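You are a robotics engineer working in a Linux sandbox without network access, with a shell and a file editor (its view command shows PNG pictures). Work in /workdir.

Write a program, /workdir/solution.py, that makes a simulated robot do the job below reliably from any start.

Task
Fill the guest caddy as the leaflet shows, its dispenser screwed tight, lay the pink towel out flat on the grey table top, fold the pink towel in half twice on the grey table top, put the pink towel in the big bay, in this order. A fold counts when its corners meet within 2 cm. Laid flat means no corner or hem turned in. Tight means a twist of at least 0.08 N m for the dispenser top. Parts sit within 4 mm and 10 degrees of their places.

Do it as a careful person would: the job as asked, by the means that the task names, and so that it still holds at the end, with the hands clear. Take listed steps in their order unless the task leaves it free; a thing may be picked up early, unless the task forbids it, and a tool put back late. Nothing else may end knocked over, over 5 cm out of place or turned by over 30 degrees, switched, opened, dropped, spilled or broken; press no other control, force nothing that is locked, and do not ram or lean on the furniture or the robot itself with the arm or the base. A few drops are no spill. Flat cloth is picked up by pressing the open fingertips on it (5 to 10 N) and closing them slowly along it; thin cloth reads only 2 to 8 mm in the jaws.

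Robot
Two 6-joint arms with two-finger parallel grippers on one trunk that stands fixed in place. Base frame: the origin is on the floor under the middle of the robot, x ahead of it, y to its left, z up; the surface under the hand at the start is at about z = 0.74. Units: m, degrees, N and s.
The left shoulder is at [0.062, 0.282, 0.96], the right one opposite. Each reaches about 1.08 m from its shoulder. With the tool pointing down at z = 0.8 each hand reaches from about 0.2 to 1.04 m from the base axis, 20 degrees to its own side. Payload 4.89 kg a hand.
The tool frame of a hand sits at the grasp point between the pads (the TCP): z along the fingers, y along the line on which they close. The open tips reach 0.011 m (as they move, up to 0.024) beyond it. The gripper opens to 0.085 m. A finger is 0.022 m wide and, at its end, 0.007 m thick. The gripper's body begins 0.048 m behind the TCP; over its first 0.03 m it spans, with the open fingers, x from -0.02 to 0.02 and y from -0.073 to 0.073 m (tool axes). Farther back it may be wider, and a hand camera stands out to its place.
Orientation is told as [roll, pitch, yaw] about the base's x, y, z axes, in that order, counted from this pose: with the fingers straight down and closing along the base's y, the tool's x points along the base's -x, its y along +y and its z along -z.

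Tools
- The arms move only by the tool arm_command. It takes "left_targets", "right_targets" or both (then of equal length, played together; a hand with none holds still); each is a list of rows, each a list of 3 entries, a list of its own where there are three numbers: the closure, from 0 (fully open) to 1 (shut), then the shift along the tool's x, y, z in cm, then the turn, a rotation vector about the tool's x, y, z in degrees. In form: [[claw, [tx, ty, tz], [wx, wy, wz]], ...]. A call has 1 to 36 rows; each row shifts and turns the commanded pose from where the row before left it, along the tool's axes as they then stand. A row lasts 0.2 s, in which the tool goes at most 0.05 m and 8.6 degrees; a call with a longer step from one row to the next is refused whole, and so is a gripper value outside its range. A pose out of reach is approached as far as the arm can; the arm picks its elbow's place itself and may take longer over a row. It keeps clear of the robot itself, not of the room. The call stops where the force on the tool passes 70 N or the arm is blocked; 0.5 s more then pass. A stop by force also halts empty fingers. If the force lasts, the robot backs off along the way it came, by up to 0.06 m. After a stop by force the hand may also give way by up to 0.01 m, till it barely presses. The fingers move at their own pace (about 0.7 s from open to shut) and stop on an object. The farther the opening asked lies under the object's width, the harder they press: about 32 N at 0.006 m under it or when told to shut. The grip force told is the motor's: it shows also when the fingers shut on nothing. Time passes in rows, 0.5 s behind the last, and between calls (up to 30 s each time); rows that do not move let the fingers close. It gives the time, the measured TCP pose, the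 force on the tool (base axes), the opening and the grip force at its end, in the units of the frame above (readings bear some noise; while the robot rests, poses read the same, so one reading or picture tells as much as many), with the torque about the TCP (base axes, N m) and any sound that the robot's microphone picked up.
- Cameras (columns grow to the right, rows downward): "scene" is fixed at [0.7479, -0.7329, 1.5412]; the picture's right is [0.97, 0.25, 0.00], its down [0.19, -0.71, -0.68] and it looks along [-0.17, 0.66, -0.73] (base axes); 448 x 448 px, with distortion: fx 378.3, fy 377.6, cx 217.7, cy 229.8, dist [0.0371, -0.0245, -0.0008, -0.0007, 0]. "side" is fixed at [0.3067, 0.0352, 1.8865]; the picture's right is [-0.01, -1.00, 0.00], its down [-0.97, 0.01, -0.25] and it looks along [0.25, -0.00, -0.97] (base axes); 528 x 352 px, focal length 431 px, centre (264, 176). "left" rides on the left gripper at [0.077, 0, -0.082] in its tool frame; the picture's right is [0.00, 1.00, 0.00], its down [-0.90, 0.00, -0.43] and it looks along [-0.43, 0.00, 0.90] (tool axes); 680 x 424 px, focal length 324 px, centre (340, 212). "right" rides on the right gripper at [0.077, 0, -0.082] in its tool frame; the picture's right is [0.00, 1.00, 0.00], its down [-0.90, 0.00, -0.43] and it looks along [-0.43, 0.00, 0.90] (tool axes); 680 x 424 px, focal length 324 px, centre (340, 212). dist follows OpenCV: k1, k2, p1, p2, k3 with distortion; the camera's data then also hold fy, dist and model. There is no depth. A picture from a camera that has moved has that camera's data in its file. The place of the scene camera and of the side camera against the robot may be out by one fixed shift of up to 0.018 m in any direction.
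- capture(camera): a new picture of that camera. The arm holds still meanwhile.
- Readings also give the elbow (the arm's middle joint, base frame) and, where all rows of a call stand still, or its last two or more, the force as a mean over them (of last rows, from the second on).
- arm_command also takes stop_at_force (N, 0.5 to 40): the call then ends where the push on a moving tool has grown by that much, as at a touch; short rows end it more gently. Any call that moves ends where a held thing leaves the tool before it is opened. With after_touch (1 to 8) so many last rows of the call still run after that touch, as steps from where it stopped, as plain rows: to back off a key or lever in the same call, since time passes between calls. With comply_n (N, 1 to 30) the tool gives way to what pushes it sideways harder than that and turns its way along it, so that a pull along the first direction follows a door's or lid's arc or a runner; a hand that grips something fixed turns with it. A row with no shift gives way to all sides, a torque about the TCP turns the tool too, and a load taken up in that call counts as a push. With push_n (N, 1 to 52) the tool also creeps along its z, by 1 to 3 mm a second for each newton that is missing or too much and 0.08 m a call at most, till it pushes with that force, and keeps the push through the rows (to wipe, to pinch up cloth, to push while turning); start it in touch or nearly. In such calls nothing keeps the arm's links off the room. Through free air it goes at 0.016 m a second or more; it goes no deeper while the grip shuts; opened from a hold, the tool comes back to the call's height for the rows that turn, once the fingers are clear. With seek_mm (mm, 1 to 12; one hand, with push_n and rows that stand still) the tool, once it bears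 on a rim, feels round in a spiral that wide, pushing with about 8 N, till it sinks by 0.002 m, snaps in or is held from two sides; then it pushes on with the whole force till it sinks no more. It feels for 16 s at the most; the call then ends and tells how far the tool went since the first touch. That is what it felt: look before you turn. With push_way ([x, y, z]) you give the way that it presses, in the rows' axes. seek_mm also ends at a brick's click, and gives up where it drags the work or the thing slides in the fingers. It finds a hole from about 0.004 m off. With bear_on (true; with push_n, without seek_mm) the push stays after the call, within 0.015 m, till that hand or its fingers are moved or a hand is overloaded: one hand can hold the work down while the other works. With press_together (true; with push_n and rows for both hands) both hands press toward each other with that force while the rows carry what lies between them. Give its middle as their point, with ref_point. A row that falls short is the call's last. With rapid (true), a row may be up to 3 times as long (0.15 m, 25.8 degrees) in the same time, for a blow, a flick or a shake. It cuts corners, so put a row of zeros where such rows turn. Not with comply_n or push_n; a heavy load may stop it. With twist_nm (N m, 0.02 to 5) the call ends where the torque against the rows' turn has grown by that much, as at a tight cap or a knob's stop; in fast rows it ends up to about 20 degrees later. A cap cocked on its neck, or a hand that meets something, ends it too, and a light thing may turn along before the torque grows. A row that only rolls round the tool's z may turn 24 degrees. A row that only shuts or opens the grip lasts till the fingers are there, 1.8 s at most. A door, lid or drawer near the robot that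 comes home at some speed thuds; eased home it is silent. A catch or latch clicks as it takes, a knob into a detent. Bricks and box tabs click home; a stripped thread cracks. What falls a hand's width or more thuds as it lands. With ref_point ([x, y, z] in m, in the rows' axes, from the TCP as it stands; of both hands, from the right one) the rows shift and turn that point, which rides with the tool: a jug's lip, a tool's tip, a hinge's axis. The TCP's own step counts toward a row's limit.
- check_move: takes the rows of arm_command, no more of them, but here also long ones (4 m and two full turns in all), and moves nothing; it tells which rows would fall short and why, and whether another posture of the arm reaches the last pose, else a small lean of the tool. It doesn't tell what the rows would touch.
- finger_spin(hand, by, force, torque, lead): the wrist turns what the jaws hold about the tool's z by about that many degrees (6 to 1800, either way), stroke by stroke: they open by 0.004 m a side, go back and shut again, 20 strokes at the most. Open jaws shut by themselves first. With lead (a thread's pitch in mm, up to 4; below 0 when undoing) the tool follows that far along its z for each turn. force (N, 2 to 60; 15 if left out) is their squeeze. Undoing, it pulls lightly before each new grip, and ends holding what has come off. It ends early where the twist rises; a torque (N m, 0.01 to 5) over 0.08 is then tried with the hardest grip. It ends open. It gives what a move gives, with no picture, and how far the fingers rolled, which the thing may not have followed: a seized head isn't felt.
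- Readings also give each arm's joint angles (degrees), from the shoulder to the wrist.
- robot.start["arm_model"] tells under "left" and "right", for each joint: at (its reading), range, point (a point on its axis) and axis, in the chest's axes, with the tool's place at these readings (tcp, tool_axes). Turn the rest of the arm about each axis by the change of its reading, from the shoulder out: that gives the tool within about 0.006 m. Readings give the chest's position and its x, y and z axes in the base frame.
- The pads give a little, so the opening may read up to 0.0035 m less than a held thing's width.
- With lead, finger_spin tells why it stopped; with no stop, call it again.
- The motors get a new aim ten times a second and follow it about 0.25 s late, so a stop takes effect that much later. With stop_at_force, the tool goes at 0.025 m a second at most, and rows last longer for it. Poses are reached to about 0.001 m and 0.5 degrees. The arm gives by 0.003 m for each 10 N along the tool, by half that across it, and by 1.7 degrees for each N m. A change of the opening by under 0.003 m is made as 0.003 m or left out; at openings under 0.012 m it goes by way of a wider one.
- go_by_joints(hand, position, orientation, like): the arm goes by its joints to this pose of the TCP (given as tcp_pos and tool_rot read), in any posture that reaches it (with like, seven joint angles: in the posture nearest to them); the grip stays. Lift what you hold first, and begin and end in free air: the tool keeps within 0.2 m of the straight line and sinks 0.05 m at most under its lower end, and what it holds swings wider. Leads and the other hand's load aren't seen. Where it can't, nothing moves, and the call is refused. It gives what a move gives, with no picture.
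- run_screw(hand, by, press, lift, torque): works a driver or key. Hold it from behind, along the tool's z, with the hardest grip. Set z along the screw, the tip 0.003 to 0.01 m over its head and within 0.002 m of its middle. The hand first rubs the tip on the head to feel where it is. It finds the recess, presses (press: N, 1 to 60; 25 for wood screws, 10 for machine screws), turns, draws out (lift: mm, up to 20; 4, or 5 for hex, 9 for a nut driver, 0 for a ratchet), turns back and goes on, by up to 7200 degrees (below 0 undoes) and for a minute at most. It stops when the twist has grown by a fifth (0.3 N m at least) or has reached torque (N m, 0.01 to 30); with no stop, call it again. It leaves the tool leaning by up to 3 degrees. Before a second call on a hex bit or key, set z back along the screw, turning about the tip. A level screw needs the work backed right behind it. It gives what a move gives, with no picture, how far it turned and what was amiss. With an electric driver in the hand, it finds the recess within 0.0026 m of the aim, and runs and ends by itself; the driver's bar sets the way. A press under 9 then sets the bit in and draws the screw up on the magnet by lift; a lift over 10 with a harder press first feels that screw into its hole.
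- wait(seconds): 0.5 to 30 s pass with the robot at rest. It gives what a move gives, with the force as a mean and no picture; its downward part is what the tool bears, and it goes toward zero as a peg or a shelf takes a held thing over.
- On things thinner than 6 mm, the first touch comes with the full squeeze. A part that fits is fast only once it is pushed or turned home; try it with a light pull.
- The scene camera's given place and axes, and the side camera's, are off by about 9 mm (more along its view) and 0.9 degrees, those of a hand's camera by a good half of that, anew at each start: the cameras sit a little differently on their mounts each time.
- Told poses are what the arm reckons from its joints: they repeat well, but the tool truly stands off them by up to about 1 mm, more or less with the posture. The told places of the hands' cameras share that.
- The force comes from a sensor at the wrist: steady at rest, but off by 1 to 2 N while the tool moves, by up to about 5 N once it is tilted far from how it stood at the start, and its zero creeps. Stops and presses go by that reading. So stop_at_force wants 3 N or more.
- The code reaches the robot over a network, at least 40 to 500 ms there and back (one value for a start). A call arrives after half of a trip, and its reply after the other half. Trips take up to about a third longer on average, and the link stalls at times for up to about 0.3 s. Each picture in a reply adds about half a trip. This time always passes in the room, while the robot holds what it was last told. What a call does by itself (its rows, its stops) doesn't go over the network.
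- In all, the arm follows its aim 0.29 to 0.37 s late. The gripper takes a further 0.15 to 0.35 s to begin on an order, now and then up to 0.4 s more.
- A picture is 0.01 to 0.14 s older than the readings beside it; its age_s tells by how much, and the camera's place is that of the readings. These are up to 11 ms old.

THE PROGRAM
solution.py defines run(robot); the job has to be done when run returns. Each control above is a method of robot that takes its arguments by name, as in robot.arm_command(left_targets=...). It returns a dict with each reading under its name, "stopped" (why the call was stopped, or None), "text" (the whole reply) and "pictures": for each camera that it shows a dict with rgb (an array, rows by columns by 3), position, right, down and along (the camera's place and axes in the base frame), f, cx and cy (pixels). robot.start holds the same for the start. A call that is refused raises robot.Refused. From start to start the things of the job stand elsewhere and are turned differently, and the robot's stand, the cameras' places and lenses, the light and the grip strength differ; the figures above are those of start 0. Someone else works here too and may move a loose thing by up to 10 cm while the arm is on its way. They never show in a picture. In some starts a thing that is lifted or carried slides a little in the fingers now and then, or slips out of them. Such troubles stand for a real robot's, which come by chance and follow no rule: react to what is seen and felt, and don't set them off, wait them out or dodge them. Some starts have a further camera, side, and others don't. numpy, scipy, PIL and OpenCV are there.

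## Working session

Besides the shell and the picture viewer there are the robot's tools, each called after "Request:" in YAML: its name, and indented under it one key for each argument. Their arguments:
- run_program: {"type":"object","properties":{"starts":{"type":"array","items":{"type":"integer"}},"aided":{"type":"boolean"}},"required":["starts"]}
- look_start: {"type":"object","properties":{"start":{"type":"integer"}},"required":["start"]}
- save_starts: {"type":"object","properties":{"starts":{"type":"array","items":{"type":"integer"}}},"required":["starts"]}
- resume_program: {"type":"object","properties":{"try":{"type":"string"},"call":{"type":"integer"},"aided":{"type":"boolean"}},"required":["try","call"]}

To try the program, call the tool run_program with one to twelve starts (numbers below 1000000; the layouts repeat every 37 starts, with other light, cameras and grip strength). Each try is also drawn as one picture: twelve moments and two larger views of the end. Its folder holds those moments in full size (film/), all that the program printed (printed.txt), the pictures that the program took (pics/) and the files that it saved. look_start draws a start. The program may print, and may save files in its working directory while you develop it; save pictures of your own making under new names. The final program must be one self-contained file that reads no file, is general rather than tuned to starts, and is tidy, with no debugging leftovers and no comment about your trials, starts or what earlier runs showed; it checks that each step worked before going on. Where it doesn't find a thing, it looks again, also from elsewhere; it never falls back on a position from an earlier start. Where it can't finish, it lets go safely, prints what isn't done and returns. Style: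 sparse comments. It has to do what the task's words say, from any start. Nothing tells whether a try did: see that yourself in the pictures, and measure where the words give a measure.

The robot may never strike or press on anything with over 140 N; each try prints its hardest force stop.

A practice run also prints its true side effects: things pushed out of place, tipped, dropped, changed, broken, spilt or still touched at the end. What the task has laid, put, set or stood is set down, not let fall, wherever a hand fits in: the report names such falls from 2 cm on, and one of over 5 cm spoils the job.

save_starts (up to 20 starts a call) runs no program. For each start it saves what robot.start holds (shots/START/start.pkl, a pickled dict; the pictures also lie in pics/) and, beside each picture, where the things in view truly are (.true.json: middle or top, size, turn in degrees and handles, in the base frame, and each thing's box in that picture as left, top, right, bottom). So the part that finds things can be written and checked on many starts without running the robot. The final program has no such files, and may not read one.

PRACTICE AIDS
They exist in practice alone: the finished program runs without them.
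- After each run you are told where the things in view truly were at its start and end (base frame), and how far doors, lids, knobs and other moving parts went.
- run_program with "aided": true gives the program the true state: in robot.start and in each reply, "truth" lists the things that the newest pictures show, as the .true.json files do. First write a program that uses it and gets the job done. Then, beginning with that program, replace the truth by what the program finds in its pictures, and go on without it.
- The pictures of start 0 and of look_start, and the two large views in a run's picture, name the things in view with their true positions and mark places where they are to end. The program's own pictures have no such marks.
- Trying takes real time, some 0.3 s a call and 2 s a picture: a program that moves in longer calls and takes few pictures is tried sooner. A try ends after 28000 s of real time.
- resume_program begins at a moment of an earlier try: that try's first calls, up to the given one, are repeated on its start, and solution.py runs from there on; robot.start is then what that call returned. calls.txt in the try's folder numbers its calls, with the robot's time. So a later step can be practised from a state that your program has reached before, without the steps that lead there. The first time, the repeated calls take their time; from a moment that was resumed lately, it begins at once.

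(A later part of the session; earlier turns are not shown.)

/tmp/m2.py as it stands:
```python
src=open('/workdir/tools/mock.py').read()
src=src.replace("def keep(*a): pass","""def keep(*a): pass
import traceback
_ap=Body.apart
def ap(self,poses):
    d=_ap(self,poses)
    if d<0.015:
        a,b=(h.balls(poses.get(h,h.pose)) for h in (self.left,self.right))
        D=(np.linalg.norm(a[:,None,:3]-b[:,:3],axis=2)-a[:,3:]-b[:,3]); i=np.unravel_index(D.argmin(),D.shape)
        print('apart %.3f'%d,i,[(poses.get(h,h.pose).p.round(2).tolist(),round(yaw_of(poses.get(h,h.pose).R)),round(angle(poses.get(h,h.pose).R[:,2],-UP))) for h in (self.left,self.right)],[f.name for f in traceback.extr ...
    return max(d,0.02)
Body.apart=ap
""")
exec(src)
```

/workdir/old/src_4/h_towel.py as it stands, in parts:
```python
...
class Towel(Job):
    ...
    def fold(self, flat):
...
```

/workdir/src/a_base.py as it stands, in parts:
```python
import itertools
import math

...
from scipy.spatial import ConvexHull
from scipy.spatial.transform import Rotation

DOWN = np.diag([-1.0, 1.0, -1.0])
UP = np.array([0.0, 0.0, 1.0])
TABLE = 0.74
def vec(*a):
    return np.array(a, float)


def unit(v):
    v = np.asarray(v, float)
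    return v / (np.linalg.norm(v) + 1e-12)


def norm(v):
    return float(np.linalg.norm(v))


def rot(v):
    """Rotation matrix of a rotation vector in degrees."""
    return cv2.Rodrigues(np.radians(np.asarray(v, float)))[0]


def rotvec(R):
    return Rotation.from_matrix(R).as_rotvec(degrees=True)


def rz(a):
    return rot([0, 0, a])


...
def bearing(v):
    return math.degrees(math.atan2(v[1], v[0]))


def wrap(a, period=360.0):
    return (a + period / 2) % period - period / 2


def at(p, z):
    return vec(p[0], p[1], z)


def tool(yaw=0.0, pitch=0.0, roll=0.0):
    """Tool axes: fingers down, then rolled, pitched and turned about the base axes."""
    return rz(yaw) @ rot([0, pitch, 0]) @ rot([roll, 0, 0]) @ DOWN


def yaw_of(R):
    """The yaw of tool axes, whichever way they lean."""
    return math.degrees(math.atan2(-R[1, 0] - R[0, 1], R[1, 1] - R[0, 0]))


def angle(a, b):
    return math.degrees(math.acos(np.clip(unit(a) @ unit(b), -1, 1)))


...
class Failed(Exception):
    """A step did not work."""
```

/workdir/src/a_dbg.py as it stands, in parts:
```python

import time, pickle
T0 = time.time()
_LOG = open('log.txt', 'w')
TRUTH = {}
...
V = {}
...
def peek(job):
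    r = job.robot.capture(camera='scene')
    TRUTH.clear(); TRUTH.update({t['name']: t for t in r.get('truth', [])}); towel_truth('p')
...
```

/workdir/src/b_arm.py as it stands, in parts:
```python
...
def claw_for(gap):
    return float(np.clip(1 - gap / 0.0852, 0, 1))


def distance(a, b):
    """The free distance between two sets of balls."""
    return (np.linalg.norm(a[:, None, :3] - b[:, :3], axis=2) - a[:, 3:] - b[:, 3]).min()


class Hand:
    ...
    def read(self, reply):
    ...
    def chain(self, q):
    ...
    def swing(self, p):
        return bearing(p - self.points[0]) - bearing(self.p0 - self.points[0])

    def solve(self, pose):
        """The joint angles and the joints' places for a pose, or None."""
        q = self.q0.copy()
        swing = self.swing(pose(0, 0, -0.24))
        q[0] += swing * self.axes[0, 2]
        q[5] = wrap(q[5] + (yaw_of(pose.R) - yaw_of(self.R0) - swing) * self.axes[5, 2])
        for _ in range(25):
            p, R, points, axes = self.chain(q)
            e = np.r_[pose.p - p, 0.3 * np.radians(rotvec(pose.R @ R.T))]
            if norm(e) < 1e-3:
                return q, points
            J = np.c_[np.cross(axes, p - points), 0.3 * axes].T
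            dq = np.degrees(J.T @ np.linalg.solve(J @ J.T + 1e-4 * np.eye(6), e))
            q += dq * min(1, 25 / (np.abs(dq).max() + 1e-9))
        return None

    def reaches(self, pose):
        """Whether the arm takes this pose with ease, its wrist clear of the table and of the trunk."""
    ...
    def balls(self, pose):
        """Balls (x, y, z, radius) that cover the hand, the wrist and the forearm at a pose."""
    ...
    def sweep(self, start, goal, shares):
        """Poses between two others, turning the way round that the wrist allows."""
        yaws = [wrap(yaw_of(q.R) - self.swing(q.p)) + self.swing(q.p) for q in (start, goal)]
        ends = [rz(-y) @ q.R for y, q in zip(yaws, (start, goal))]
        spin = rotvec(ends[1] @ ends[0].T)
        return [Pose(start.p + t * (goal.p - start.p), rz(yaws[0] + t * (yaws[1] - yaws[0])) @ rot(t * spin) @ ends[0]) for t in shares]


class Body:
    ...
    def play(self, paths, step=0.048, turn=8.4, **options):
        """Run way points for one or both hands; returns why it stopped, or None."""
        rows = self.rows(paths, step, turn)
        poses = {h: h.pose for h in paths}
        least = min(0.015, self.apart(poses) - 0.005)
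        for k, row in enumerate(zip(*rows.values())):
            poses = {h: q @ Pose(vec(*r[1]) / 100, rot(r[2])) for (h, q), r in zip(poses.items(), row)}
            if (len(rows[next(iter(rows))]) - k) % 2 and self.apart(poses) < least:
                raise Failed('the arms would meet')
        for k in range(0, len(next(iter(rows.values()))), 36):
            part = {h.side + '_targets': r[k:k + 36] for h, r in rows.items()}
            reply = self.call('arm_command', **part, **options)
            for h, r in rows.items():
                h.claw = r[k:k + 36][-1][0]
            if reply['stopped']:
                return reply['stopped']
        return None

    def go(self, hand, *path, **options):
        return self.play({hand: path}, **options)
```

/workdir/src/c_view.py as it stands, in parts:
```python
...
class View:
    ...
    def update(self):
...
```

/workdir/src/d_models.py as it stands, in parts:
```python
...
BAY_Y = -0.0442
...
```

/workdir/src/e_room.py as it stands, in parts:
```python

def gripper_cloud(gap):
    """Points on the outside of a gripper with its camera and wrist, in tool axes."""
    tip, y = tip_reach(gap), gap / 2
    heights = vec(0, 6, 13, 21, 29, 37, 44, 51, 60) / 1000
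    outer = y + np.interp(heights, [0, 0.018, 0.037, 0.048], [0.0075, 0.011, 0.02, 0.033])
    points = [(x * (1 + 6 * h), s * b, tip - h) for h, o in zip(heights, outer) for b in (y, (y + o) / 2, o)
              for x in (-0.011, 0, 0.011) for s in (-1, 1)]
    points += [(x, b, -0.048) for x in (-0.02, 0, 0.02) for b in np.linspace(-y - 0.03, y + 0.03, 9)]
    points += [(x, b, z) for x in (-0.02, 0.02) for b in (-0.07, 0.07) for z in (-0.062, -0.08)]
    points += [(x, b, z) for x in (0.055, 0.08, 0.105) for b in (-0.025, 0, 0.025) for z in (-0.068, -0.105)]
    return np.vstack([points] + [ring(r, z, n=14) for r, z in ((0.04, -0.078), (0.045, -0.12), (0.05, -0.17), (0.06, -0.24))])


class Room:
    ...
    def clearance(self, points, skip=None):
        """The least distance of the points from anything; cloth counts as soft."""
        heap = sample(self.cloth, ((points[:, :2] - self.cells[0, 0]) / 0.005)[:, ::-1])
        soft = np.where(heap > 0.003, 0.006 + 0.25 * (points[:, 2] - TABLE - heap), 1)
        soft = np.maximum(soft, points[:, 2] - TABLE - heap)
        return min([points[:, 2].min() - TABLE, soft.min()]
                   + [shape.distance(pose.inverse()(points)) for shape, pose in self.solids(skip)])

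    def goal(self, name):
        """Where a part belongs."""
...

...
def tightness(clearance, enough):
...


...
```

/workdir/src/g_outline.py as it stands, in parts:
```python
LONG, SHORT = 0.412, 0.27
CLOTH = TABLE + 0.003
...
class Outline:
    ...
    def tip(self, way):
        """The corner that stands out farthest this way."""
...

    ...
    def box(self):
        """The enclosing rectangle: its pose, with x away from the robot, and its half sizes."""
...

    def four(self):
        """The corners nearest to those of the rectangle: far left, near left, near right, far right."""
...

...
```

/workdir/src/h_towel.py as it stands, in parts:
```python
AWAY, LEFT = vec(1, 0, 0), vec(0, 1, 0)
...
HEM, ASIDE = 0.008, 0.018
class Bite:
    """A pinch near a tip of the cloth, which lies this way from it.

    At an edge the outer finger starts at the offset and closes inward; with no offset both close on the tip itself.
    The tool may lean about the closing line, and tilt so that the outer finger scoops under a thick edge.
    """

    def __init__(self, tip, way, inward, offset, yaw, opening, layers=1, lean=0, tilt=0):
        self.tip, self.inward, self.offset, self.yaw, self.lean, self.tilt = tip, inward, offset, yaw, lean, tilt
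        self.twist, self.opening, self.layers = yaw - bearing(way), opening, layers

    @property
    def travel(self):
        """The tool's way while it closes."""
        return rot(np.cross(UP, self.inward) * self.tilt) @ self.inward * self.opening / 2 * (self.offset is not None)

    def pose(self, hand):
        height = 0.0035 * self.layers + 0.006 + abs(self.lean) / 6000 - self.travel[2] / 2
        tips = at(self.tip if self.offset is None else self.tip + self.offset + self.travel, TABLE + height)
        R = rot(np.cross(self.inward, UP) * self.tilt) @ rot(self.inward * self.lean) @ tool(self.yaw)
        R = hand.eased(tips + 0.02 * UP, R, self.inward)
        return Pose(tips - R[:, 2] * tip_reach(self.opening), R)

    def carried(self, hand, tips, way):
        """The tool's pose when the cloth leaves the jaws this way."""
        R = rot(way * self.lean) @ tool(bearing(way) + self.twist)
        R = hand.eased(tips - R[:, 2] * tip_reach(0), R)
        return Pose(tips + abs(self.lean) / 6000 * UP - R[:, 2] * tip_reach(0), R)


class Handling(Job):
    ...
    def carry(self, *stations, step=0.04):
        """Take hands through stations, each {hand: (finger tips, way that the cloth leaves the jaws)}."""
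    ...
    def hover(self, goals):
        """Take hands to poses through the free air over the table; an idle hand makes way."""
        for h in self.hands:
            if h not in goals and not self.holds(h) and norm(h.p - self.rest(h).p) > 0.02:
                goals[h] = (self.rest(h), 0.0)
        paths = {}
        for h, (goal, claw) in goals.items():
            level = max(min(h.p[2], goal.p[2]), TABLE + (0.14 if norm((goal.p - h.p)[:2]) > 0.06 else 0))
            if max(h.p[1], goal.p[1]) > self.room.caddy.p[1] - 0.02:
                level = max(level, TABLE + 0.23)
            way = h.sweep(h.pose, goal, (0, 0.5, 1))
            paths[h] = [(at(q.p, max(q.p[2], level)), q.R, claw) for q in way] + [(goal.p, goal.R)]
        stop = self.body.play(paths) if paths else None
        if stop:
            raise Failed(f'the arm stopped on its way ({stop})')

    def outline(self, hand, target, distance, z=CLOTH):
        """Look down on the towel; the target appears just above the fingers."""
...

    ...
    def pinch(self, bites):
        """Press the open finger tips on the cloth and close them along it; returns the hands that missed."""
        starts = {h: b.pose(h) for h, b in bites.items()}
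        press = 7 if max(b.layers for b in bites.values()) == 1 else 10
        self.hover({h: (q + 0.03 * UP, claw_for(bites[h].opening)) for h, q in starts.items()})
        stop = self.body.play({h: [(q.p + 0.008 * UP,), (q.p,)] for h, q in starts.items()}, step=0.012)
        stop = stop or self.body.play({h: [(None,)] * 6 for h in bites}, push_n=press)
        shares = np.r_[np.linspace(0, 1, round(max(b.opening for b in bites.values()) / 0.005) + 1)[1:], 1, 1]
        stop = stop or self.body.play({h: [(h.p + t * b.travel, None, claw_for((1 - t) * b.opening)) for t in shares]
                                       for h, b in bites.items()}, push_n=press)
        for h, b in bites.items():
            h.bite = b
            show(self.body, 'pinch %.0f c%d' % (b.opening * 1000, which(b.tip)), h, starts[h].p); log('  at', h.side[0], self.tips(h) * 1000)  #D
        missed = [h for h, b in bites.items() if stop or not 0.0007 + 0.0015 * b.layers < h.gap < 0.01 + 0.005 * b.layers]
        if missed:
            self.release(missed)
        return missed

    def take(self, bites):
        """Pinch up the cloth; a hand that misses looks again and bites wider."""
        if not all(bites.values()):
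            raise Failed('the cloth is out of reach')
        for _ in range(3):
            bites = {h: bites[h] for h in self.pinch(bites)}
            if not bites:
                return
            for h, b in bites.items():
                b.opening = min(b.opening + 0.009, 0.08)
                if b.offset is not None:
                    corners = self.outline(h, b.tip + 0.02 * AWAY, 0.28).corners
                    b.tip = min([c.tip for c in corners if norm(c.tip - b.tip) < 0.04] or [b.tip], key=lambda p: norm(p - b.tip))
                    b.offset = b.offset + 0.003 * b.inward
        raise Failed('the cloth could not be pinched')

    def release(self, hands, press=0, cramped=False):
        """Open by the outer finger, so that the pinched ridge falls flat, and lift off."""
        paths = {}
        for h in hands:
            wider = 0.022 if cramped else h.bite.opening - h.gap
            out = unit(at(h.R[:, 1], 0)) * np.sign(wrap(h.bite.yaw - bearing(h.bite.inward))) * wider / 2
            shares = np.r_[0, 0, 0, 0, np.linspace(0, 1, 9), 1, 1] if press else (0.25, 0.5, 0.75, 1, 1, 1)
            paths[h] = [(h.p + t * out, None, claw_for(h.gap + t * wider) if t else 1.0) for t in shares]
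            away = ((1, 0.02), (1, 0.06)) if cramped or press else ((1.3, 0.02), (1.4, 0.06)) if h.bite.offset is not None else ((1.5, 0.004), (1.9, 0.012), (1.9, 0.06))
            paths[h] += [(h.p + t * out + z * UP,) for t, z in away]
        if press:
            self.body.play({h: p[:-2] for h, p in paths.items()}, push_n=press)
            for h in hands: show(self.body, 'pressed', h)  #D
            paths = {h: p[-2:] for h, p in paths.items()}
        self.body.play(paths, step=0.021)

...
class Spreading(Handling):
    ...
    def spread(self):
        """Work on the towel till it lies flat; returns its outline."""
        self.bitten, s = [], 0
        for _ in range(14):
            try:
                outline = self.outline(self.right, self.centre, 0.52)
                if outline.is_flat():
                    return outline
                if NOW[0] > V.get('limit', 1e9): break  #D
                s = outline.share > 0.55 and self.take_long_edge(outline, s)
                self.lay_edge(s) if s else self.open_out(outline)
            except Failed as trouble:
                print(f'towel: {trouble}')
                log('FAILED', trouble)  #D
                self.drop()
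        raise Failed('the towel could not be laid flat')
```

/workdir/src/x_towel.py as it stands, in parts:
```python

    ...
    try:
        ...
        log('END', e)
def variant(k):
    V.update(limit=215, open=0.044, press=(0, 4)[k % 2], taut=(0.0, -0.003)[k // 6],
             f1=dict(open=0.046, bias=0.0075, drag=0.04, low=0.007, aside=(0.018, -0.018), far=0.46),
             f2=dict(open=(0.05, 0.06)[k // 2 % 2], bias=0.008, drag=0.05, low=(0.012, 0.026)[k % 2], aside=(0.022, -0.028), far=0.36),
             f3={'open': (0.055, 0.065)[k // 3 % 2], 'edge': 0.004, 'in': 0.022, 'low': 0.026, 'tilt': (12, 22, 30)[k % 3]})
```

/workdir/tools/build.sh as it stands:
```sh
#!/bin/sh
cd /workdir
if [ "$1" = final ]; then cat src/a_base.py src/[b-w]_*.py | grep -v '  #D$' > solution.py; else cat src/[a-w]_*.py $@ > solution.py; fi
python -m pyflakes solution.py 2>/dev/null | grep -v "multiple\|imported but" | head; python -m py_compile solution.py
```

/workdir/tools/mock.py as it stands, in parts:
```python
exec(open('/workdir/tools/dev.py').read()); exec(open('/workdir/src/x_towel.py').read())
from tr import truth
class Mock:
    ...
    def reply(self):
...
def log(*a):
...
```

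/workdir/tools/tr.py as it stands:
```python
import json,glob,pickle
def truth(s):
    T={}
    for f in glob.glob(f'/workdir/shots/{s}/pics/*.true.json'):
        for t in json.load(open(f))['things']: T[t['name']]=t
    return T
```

View /workdir/v/m.png

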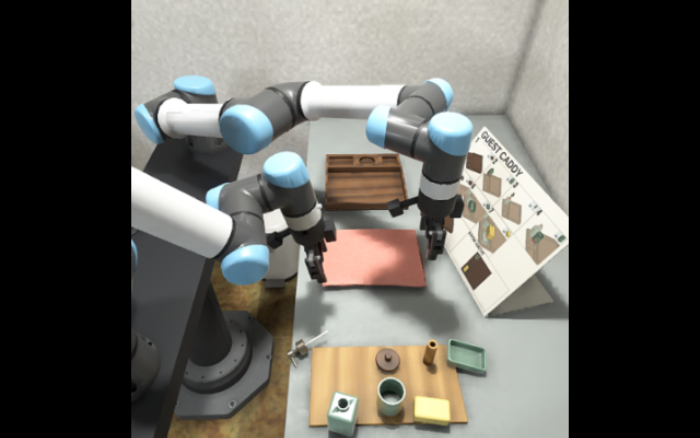

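```bash
cd /workdir; cp -r src old/src_9; python - <<'E'
import re
def sub(f,a,b,n=1):
    s=open(f).read(); assert a in s,(f,a); open(f,'w').write(s.replace(a,b) if n==0 else s.replace(a,b,n))
sub('src/b_arm.py',"""            if reply['stopped']:
                return reply['stopped']
        return None
""","""            if reply['stopped']:
                return reply['stopped']
        if not options and any(norm(h.p - q.p) > 0.03 for h, q in poses.items()):
            log('SHORT', [(h.p - q.p).round(3) for h, q in poses.items()], reply['text'][:900])  #D
            return 'it fell short'
        return None
""")
f='src/h_towel.py'
sub(f,"""    The tool may lean about the closing line, and tilt so that the outer finger scoops under a thick edge.
""","""    The tool may lean about the closing line, tilt so that the outer finger scoops under a thick edge,
    and recline while it lays the cloth down, so that the layers leave the jaws straight and do not shear.
""")
sub(f,"layers=1, lean=0, tilt=0):","layers=1, lean=0, tilt=0, recline=0):")
sub(f,"self.twist, self.opening, self.layers = yaw - bearing(way), opening, layers","self.twist, self.opening, self.layers, self.recline = yaw - bearing(way), opening, layers, recline")
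sub(f,"""    def carried(self, hand, tips, way):
        \"\"\"The tool's pose when the cloth leaves the jaws this way.\"\"\"
        R = rot(way * self.lean) @ tool(bearing(way) + self.twist)
""","""    def carried(self, hand, tips, way, laid=0):
        \"\"\"The tool's pose when the cloth leaves the jaws this way, with that share of it laid down.\"\"\"
        R = rot(way * self.lean) @ rot(np.cross(way, UP) * self.recline * laid) @ tool(bearing(way) + self.twist)
""")
sub(f,"""        stop = self.body.play(paths) if paths else None
        if stop:
""","""        stop = self.body.play(paths) if paths else None
        if stop == 'it fell short':
            stop = [self.body.play({h: paths[h][1:]}) for h in sorted(paths, key=lambda h: h.p[0]) * 2][-1]
        if stop:
""")
sub(f,"press = 7 if max(b.layers for b in bites.values()) == 1 else 10","press = {1: 7, 2: V['push'], 4: 10}[max(b.layers for b in bites.values())]")
sub(f,"""                if b.offset is not None:
                    corners""","""                if b.offset is not None and b.layers == 1:
                    corners""")
sub(f,"""        for h in hands:
            wider = 0.022""","""        for h in hands:
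            if h.bite.recline and h.R[2, 2] > -0.96:
                up, back = h.R[:, 1] * np.sign(h.R[2, 1]) * 0.009, unit(at(h.R[:, 2], 0)) * -0.028
                paths[h] = [(h.p + t * up, None, claw_for(h.gap + t * 0.018)) for t in (0.25, 0.5, 0.75, 1, 1, 1)]
                paths[h] += [(h.p + up + back + 0.006 * UP,)] + [(h.p + up + back + z * UP,) for z in (0.02, 0.06)]
                continue
            wider = 0.022""")
sub(f,"""            away = ((1, 0.02), (1, 0.06)) if cramped or press else ((1.3, 0.02), (1.4, 0.06)) if""","""            away = ((1, 0.02), (1, 0.04), (1, 0.06)) if cramped or press else ((1.3, 0.02), (1.35, 0.04), (1.4, 0.06)) if""")
sub(f,"p[:-2] for h, p in paths.items()}, push_n","p[:-3] for h, p in paths.items()}, push_n")
sub(f,"paths = {h: p[-2:] for","paths = {h: p[-3:] for")
E
cat > src/i_fold.py <<'E'


class Folding(Spreading):
    """Folding the towel and putting it away, with both hands on a fold."""

    def rate(self, hand, bite, stations):
        """The cost of a pinch that is to go through the stations, and the room that the arm takes there; or None."""
        try:
            poses = [bite.pose(hand)] + [bite.carried(hand, *s) for s in stations]
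        except Failed:
            return None
        poses.append(poses[-1] + (0.06 * UP - 0.03 * stations[-1][1]))
        rolls = [wrap(yaw_of(q.R) - hand.swing(q(0, 0, -0.24))) for q in poses]
        clouds = [q(gripper_cloud(gap)) for q, gap in zip(poses, [bite.opening] + [0.01] * (len(poses) - 3) + [0.035, 0.035])]
        room = min(self.room.clearance(c[c[:, 2] > TABLE + 0.033]) for c in clouds)
        if np.abs(np.diff(rolls)).max() > 120 or room < 0.002:
            return None
        leans = [abs(90 - angle(q.R[:, 0], UP)) for q in poses]
        short = abs(90 - angle(poses[0].R[:, 1], UP) ) - bite.tilt, abs(90 - angle(poses[-1].R[:, 1], UP)) - bite.recline
        cost = (max(leans) ** 2 / 500 + np.ptp(leans) / 20 + (max(np.abs(rolls)) / 170) ** 2 + tightness(room, 0.012)
                + norm(short) / 15 + 2 * (not hand.reaches(poses[-1])))
        return cost, [hand.balls(q) for q in poses]

    def pair(self, ends, way, stations, offset, opening, layers, tilt=0, recline=0):
        """Pinches for the hands at two places, in which the arms manage the stations (middle, way, share laid) together."""
        best = (99, None)
        for order in (ends, ends[::-1]):
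            choices = [[], []]
            for found, h, p, q in zip(choices, self.hands, order, order[::-1]):
                own = [(m + rz(bearing(w) - bearing(way)) @ (p - q) / 2, w, laid) for m, w, laid in stations]
                for side, lean in itertools.product((90, -90), (0, 12, 24, 34, -12, -24)):
                    for share in (1, 0.6, 0) if recline or tilt else (1,):
                        bite = Bite(p, way, way, offset, bearing(way) + side, opening, layers,
                                    lean * np.sign(np.cross(way, UP) @ (p - q)), tilt * share, recline * share)
                        rated = self.rate(h, bite, own)
                        if rated:
                            found.append((bite, rated[0] + 1.5 * (1 - share), rated[1]))
            for (a, first, one), (b, second, other) in itertools.product(*choices):
                if first + second < best[0]:
                    apart = min(distance(*balls) for balls in zip(one, other))
                    cost = first + second + tightness(apart - 0.018, 0.03)
                    if apart > 0.02 and cost < best[0]:
                        best = (cost, {self.left: a, self.right: b})
                        note = (apart, order is ends)  #D
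        if not best[1]:
            raise Failed('the hands cannot take the towel together')
        log('pair', best[0], *note, *['%.0f/%.0f/t%.0f/r%.0f' % (wrap(b.yaw), b.lean, b.tilt, b.recline) for b in best[1].values()])  #D
        return best[1]

    def shift(self, ends, way, lifting, laying, *bite):
        """Pinch the cloth at both ends of a line and take that line through stations (middle, way) that end on a surface."""
        lifting = [s + (0,) for s in lifting]
        laying = [s + (share,) for s, share in zip(laying, np.linspace(-0.3, 1.3, len(laying)).clip(0, 1))]
        self.take(self.pair(ends, way, lifting[1:] + laying[::3] + laying[-1:], *bite))
        span = (self.tips(self.left) - self.tips(self.right)) * (1, 1, 0)
        span += V['taut'] * unit(span)
        for stations, step in ((lifting[:1], 0.025), (lifting[1:], 0.025), (laying, 0.014)):
            self.carry(*[{h: (m + h.sign * rz(bearing(w) - bearing(way)) @ span / 2, w, laid) for h in self.hands} for m, w, laid in stations], step=step)
            if len(stations) > 1: peek(self)  #D
        self.release(self.hands, cramped=bite[0] is not None)
        self.hover({})

    def halve(self, outline, foot, way, length, layers, P):
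        """Lift the cloth by its middle line and lay both halves down together, their hems trailing this way."""
        tips = sorted((c.tip for c in outline.four()), key=lambda p: (p - outline.middle) @ np.cross(UP, way))
        log('  four', np.array(tips)[:, :2] * 1000)  #D
        ends = [(tips[0] + tips[1]) / 2, (tips[2] + tips[3]) / 2]
        along = unit(ends[1] - ends[0])
        way, level = np.cross(along, UP), way
        ends = [p + s * along + P['bias'] * way for p, s in zip(ends, P['aside'])]
        middle, hang, drag = at(sum(ends) / 2, TABLE), length / 2 - 0.012, P['drag']
        lifting = [(middle + z * UP, way) for z in (0.03, 0.07, hang + 0.035)] + [(foot + 0.03 * level + (hang + 0.025) * UP, level)]
        path = ((-0.025, hang + 0.01), (0, hang - 0.002), (0.7 * drag, hang - 0.012), (0.7 * drag + 0.35 * hang, 0.8 * hang),
                (0.7 * drag + 0.7 * hang, 0.48 * hang), (0.7 * drag + 0.93 * hang, max(0.17 * hang, P['low'] + 0.006)),
                (0.8 * drag + hang, P['low'] + 0.002), (drag + hang, P['low']))
        self.shift(ends, way, lifting, [(foot - d * level + z * UP, level) for d, z in path], None, P['open'], layers, 0, P['recline'])
        return self.outline(self.right, foot - (length / 4 + drag) * level, P['far'], CLOTH + 0.004 * layers)

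    def stow(self, packet, level):
        """Lift the packet by its back, turn it, and draw it over the caddy's wall into the bay."""
        room, (pose, half), P = self.room, packet.box(), V['f3']
        log('  four', np.array([c.tip[:2] for c in packet.four()]) * 1000)  #D
        way, turned = pose.R[:, 0] * level[0], -room.caddy.R[:, 1]
        back = at(pose.p - half[0] * way, TABLE)
        ends = [back + s * (half[1] - ASIDE - 0.01) * pose.R[:, 1] for s in (1, -1)]
        deep = P['open'] * math.cos(math.radians(P['tilt'])) - P['edge']
        hang = 2 * half[0] - deep + 0.008
        middle, wall = back + deep * way, room.caddy(0, -0.1335, 0)
        high, above = (hang + 0.035) * UP, wall + 0.06 * turned
        lifting = [(middle + 0.03 * UP, way), (middle + 0.02 * way + 0.07 * UP, way), (middle + 0.04 * way + high, way)]
        lifting += [((1 - t) * (middle + 0.04 * way) + t * above + high, rz(t * wrap(bearing(turned) - bearing(way))) @ way) for t in (0.33, 0.67, 1)]
        path = ((-0.03, hang + 0.014), (0.015, hang + 0.012), (0.55 * hang, 0.02 + 0.65 * hang), (hang, 0.045), (hang + P['in'] - 0.004, P['low'] + 0.006), (hang + P['in'], P['low']))
        self.shift(ends, way, lifting, [(wall - d * turned + z * UP, turned) for d, z in path], -P['edge'] * way, P['open'], 4, P['tilt'])
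        return self.outline(self.left, room.caddy(0.0, BAY_Y - 0.02, 0), 0.4, CLOTH + 0.012)

    def finish(self):
        flat, (x, y, _) = self.spread(), self.centre
        piece = self.halve(flat, vec(x, y + 0.18, TABLE), LEFT, LONG, 1, V['f1'])
        packet = self.halve(piece, vec(min(self.far - 0.005, max(x + 0.15, 0.66)), piece.middle[1], TABLE), AWAY, SHORT, 2, V['f2'])
        self.stow(packet, AWAY)
E
python - <<'E'
s=open('/workdir/src/x_towel.py').read()
s=s[:s.index('def variant')]+'''def variant(k):
    V.update(limit=215, open=0.044, press=0, taut=-0.002, push=(10, 16)[k // 6],
             f1=dict(open=0.047, bias=0.001, drag=0.04, low=(0.004, 0.009)[k % 2], recline=(0, 40)[k % 2], aside=(0.018, -0.018), far=0.46),
             f2=dict(open=0.05, bias=0.004, drag=0.05, low=(0.012, 0.016, 0.02)[k % 3], recline=(45, 55, 45)[k % 3], aside=(0.022, -0.028), far=0.36),
             f3={'open': (0.055, 0.065)[k // 3 % 2], 'edge': 0.004, 'in': 0.022, 'low': 0.026, 'tilt': 22})
'''
open('/workdir/src/x_towel.py','w').write(s)
E
tools/build.sh src/x_towel.py; time python /tmp/m2.py "[(17,1),(16,1),(33,1),(16,3),(9,5),(14,0)]" f 2>&1 | cut -c1-260
```

```text
Traceback (most recent call last):
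  File "/tmp/m2.py", line 14, in <module>
    exec(src)
    ~~~~^^^^^
  File "<string>", line 65, in <module>
KeyError: 'caddy leaflet'
real	0m1.348s
user	0m0.715s
sys	0m0.090s
```

```bash
cd /workdir; python - <<'E'
import sys; sys.path.insert(0,'tools')
from tr import truth
for s in range(37):
    T=truth(s); t=T.get('caddy leaflet')
    print(s, [round(x,2) for x in T['guest caddy']['centre'][:2]], t and round(t['centre'][0]-.0965,2), end=' | ')
E
echo; time python /tmp/m2.py "[(16,1),(33,1),(16,3),(9,5),(14,0)]" f 2>&1 | cut -c1-260
```

```text
0 [0.49, 0.18] 0.78 | 1 [0.49, 0.18] 0.7 | 2 [0.55, 0.23] None | 3 [0.45, 0.28] 0.68 | 4 [0.45, 0.23] 0.7 | 5 [0.55, 0.23] 0.77 | 6 [0.49, 0.28] 0.73 | 7 [0.45, 0.28] 0.73 | 8 [0.49, 0.18] 0.77 | 9 [0.4, 0.18] 0.59 | 10 [0.49, 0.18] 0.69 | 11 [0.49, 0.18] 0.72 | 12 [0.4, 0.23] 0.66 | 13 [0.45, 0.23] 0.71 | 14 [0.4, 0.18] 0.63 | 15 [0.59, 0.23] 0.8 | 16 [0.45, 0.18] 0.65 | 17 [0.49, 0.18] None | 18 [0.49, 0.28] 0.71 | 19 [0.55, 0.23] 0.76 | 20 [0.49, 0.18] None | 21 [0.49, 0.18] 0.71 | 22 [0.49, 0.18] 0.76 | 23 [0.45, 0.23] 0.67 | 24 [0.45, 0.23] 0.72 | 25 [0.45, 0.23] 0.66 | 26 [0.45, 0.18] 0.67 | 27 [0.49, 0.18] 0.77 | 28 [0.4, 0.18] 0.62 | 29 [0.49, 0.18] 0.74 | 30 [0.55, 0.23] None | 31 [0.45, 0.23] 0.71 | 32 [0.49, 0.18] 0.75 | 33 [0.59, 0.23] 0.81 | 34 [0.4, 0.18] 0.67 | 
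start 16 [ 0.46 -0.16  0.74] 0.265 0.64 [-0.395  0.075]
    pair 0.853 0.037 False -0/-0/t0/r40 -0/12/t0/r40
apart 0.013 (np.int64(0), np.int64(9)) [([0.34, -0.25, 0.92], 0, 40), ([0.59, -0.25, 0.86], -4, 41)] ['<module>', 'finish', 'halve', 'shift', 'hover']
  call 18 [('left', 'reach', (0.34, -0.25, 0.92), 0), ('left', 'reach', (0.34, -0.25, 0.97), 0)] 2
    pair 1.290 0.039 False -90/-0/t0/r55 90/0/t0/r33
    pair 1.528 0.051 True 90/-12/t22/r0 90/12/t22/r0
  time 124.49999999999999 calls 39 5
start 33 [ 0.586 -0.111  0.74 ] 0.415 0.766 [-0.346  0.124]
    pair 0.559 0.044 False -0/-12/t0/r40 -0/0/t0/r40
apart 0.011 (np.int64(0), np.int64(9)) [([0.46, -0.2, 0.92], 4, 41), ([0.7, -0.2, 0.86], 0, 40)] ['<module>', 'finish', 'halve', 'shift', 'hover']
    pair 1.328 0.039 False -90/-0/t0/r55 90/0/t0/r33
    pair 1.527 0.049 True 90/-12/t22/r0 90/12/t22/r0
  time 124.29999999999998 calls 39 5
start 16 [ 0.46 -0.16  0.74] 0.265 0.64 [-0.395  0.075]
    pair 0.853 0.037 False -0/-0/t0/r40 -0/12/t0/r40
apart 0.013 (np.int64(0), np.int64(9)) [([0.34, -0.25, 0.92], 0, 40), ([0.59, -0.25, 0.86], -4, 41)] ['<module>', 'finish', 'halve', 'shift', 'hover']
  call 18 [('left', 'reach', (0.34, -0.25, 0.92), 0), ('left', 'reach', (0.34, -0.25, 0.97), 0)] 2
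    pair 0.690 0.039 False -90/-0/t0/r45 90/0/t0/r45
    pair 1.526 0.052 True 90/-12/t22/r0 90/12/t22/r0
  time 124.49999999999999 calls 39 5
start 9 [ 0.373 -0.16   0.74 ] 0.215 0.553 [-0.395  0.075]
    pair 0.934 0.048 False -0/-12/t0/r40 -0/12/t0/r40
    pair 1.947 0.039 False -90/-12/t0/r45 90/-12/t0/r27
    pair 2.159 0.054 True 90/-24/t22/r0 90/0/t22/r0
  time 123.09999999999998 calls 39 5
start 14 [ 0.444 -0.16   0.74 ] 0.215 0.624 [-0.395  0.075]
    pair 0.377 0.084 True -0/12/t0/r0 -0/-0/t0/r0
  call 18 [('left', 'reach', (0.57, -0.25, 0.97), 0)] 1
    pair 0.714 0.039 False -90/-0/t0/r45 90/0/t0/r45
    pair 1.639 0.051 True 90/-12/t22/r0 90/12/t22/r0
  time 123.89999999999998 calls 39 5Traceback (most recent call last):
  File "<stdin>", line 5, in <module>
KeyError: 'guest caddy'

real	1m36.822s
user	1m32.659s
sys	0m0.160s
```

```bash
cd /workdir; python - <<'E'
def sub(f,a,b,n=1):
    s=open(f).read(); assert a in s,(f,a); open(f,'w').write(s.replace(a,b) if n==0 else s.replace(a,b,n))
f='src/h_towel.py'
sub(f,"""            if max(h.p[1], goal.p[1]) > self.room.caddy.p[1] - 0.02:
                level = max(level, TABLE + 0.23)
            way = h.sweep(h.pose, goal, (0, 0.5, 1))
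            paths[h] = [(at(q.p, max(q.p[2], level)), q.R, claw) for q in way] + [(goal.p, goal.R)]
""","""            crossing = max(h.p[1], goal.p[1]) > self.room.caddy.p[1] - 0.02
            paths[h] = [(at(q.p, max(q.p[2], level, TABLE + 0.23 * (crossing and q.p[1] > self.room.caddy.p[1] - 0.17))), q.R, claw)
                        for q in h.sweep(h.pose, goal, (0, 0.33, 0.67, 1))] + [(goal.p, goal.R)]
""")
f='src/i_fold.py'
sub(f,"""                        if rated:
                            found.append((bite, rated[0] + 1.5 * (1 - share), rated[1]))
""","""                        if rated:
                            found.append((bite, rated[0] + 1.5 * (1 - share), rated[1]))
                            if rated[0] < 2 and share < 1:
                                break
""")
sub('src/b_arm.py',"""        for _ in range(25):
            p, R, points, axes = self.chain(q)""","""        for _ in range(14):
            p, R, points, axes = self.chain(q)""")
E
tools/build.sh src/x_towel.py; python -m cProfile -s tottime /tmp/m2.py "[(16,1)]" f 2>&1 | cut -c1-200 | head -30
```

```text
start 16 [ 0.46 -0.16  0.74] 0.265 0.64 [-0.395  0.075]
    pair 0.853 0.037 False -0/-0/t0/r40 -0/12/t0/r40
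    pair 1.290 0.039 False -90/-0/t0/r55 90/0/t0/r33
    pair 1.528 0.051 True 90/-12/t22/r0 90/12/t22/r0
  time 122.89999999999996 calls 39 5
         13317443 function calls (13297905 primitive calls) in 23.014 seconds

   Ordered by: internal time

   ncalls  tottime  percall  cumtime  percall filename:lineno(function)
    38946    3.127    0.000    6.056    0.000 b_arm.py:49(chain)
   259216    2.095    0.000    2.095    0.000 {Rodrigues}
    39464    1.508    0.000    4.911    0.000 a_base.py:33(rotvec)
    85068    1.253    0.000    1.703    0.000 _index_tricks_impl.py:344(__getitem__)
     8166    1.215    0.000   17.189    0.002 b_arm.py:62(solve)
    39542    1.007    0.000    2.039    0.000 numeric.py:2373(isclose)
   266422    0.753    0.000    0.753    0.000 {method 'reduce' of 'numpy.ufunc' objects}
    37553    0.723    0.000    2.460    0.000 numeric.py:1556(cross)
   225431    0.595    0.000    0.928    0.000 numeric.py:1420(normalize_axis_tuple)
   259216    0.496    0.000    2.679    0.000 a_base.py:28(rot)
   112707    0.441    0.000    1.566    0.000 numeric.py:1482(moveaxis)
    36856    0.394    0.000    0.692    0.000 c_view.py:160(distance)
    31094    0.380    0.000    0.849    0.000 _linalg.py:382(solve)
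    74817    0.375    0.000    0.427    0.000 a_base.py:75(__call__)
     3745    0.373    0.000    1.504    0.000 e_room.py:3(gripper_cloud)
   510058    0.357    0.000    0.357    0.000 {built-in method numpy.array}
   109594    0.357    0.000    0.476    0.000 _twodim_base_impl.py:176(eye)
   158168    0.334    0.000    0.926    0.000 fromnumeric.py:89(_wrapreduction_any_all)
   140889    0.273    0.000    0.273    0.000 {built-in method numpy.asanyarray}
    39542    0.254    0.000    0.491    0.000 _linalg.py:2380(det)
```

```bash
cd /workdir; python - <<'E'
def sub(f,a,b,n=1):
    s=open(f).read(); assert a in s,(f,a); open(f,'w').write(s.replace(a,b) if n==0 else s.replace(a,b,n))
sub('src/a_base.py',"return Rotation.from_matrix(R).as_rotvec(degrees=True)","return np.degrees(cv2.Rodrigues(R)[0].ravel())")
sub('src/a_base.py',"from scipy.spatial.transform import Rotation\n","")
sub('src/a_base.py',"import itertools\n","import functools\nimport itertools\n")
sub('src/a_dbg.py',"import time, pickle\n","import time, pickle\nfrom scipy.spatial.transform import Rotation\n")
sub('src/b_arm.py',"""    def solve(self, pose):
        \"\"\"The joint angles and the joints' places for a pose, or None.\"\"\"
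""","""    @functools.lru_cache(64)
    def solve(self, pose):
        \"\"\"The joint angles and the joints' places for a pose, or None.\"\"\"
""")
sub('src/b_arm.py',"""e = np.r_[pose.p - p, 0.3 * np.radians(rotvec(pose.R @ R.T))]""","""e = np.hstack([pose.p - p, 0.3 * np.radians(rotvec(pose.R @ R.T))])""")
sub('src/b_arm.py',"""J = np.c_[np.cross(axes, p - points), 0.3 * axes].T""","""J = np.hstack([np.cross(axes, p - points), 0.3 * axes]).T""")
sub('src/e_room.py',"def gripper_cloud(gap):","@functools.lru_cache(64)\ndef gripper_cloud(gap):")
E
grep -n "Rotation" tools/*.py | head -3; tools/build.sh src/x_towel.py; time python /tmp/m2.py "[(16,1),(33,2),(28,7)]" f 2>&1 | cut -c1-200 | head -30; cat tools/dev.py; tools/build.sh src/x_towel.py
```

```text
tools/mock.py:10:            e=Rotation.from_matrix(h.R@DOWN).as_euler('xyz',degrees=True)
start 16 [ 0.46 -0.16  0.74] 0.265 0.64 [-0.395  0.075]
    pair 0.853 0.037 False -0/-0/t0/r40 -0/12/t0/r40
    pair 1.290 0.039 False -90/-0/t0/r55 90/0/t0/r33
    pair 1.528 0.051 True 90/-12/t22/r0 90/12/t22/r0
  time 122.89999999999996 calls 39 5
start 33 [ 0.586 -0.111  0.74 ] 0.415 0.766 [-0.346  0.124]
    pair 0.360 0.076 True -0/0/t0/r0 -0/-12/t0/r0
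    pair 0.728 0.039 False -90/-0/t0/r45 90/0/t0/r45
    pair 1.527 0.049 True 90/-12/t22/r0 90/12/t22/r0
  time 122.49999999999997 calls 39 5
Traceback (most recent call last):
  File "/tmp/m2.py", line 14, in <module>
    exec(src)
    ~~~~^^^^^
  File "<string>", line 64, in <module>
KeyError: 'guest set board'
import sys; sys.path.insert(0,'/workdir/tools')
from data import *; from mont import montage; import time
import glob as _g, os; os.chdir('/workdir')
for _file in sorted(_g.glob("/workdir/src/[a-w]_*.py")): exec(compile(open(_file).read(),_file,"exec"))
def mkviews(V,mounts=None):
    mounts=mounts or {s:{'fix':Pose([0,0,0]),'known':False} for s in('left','right')}
    out=[]
    for p in V:
        if 'tool' not in p: continue
        v=View(p,mounts[p['cam']],Pose(p['tool'][0],p['tool'][1]),p['tool'][2]); v.raw=p; v.tag=p['tag']; v.cam=p['cam']; out.append(v)
    return out,mounts
def draw(v,items,s=2,centre=None,r=90,matches=False):
    im=bgr(v.raw).copy(); im[v.clear==0]=im[v.clear==0]//2+np.uint8([60,0,0])
    im=cv2.resize(im,None,fx=s,fy=s,interpolation=cv2.INTER_CUBIC)
    for sh,po in items:
        P,uv,n,k=sh.edges(v,po)
        for u,kk in zip(uv,k): cv2.circle(im,tuple(((u+0.5)*s*8-4).astype(int)),8,(0,0,255) if kk==2 else (255,0,0),-1,cv2.LINE_AA,3)
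    if centre is not None:
        u=(v.project(centre)+.5)*s; im=cv2.getRectSubPix(im,(2*r*s,2*r*s),(float(u[0]),float(u[1])))
    return im
def fitdims(make,d0,cases,reaches=(3,2,2),free=None):
    """cases: list of (pose, views); make(d)->Shape; estimates dims with poses fixed"""
    d=np.array(d0,float)
    for reach in reaches:
        sh=make(d); Js=[];rs=[];ws=[]
        alts=[make(d+0.0002*e) for e in np.eye(len(d))]
        for po,views in cases:
            for v in views:
                m=match_edges(sh,po,v,reach)
                if not m: continue
                P,uv,n,k=sh.edges(v,po); J=[]
                for a in alts:
                    P2,uv2,n2,k2=a.edges(v,po)
                    if len(P2)==0: J.append(np.zeros(len(P))); continue
                    D=np.linalg.norm(P[:,None]-P2[None],axis=2)+(k[:,None]!=k2[None])*1+(n@n2.T<0.95)*1; j=D.argmin(1)
                    J.append(np.clip(((uv2[j]-uv)*(n+n2[j])/2).sum(1)*(D.min(1)<sh.spacing),-1,1))
                Js.append(np.array(J).T); rs.append(m[4]); ws.append(m[3])
        J=np.vstack(Js); r=np.concatenate(rs); w0=np.concatenate(ws); dx=np.zeros(len(d))
        for _ in range(6):
            w=w0/(1+((r-J@dx)/(0.4*reach))**2)**2
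            dx=np.linalg.solve(J.T@(J*w[:,None])+0.05*np.eye(len(d)),J.T@(w*r))
        d=d+dx*0.0002
    return d
def cal7(s,tags=None):
    MM=pickle.load(open('/workdir/v/mounts7.pkl','rb'))[s]
    M={k:{'fix':Pose(m[0],m[1]),'known':True,'grey':m[2]} for k,m in MM.items()}
    raw=load(f'007_start{s}'); T=alltruth(raw)
    return mkviews([p for p in raw if tags is None or p['tag'] in tags],M)[0],T
NAMES={'bottle':'square dispenser bottle','jar':'round guest jar','lid':'wooden jar lid','holder':'oblong soap holder','soap':'yellow guest soap','pump':'dispenser top','board':'guest set board'}

def views8(run):
    out=[]; M={}
    for p in load(run):
        m={'fix':Pose(p['fix'][0],p['fix'][1]),'known':True}
        if p['fix'][2] is not None: m['grey']=p['fix'][2]
        M[p['cam']]=M.get(p['cam']) or m
        if norm(p['fix'][0])>0 and norm(M[p['cam']]['fix'].p)==0: M[p['cam']]['fix']=m['fix']
        out.append(p)
    return mkviews(out,M)[0]
def room_of(v):
    r=Room(); P={k:Pose(*q) for k,q in v.raw['parts'].items()}
    r.caddy,r.board,r.leaflet=(P.pop(k,None) for k in('caddy','board','leaflet')); r.parts=P; return r
real	0m24.055s
user	0m22.771s
sys	0m0.098s
```

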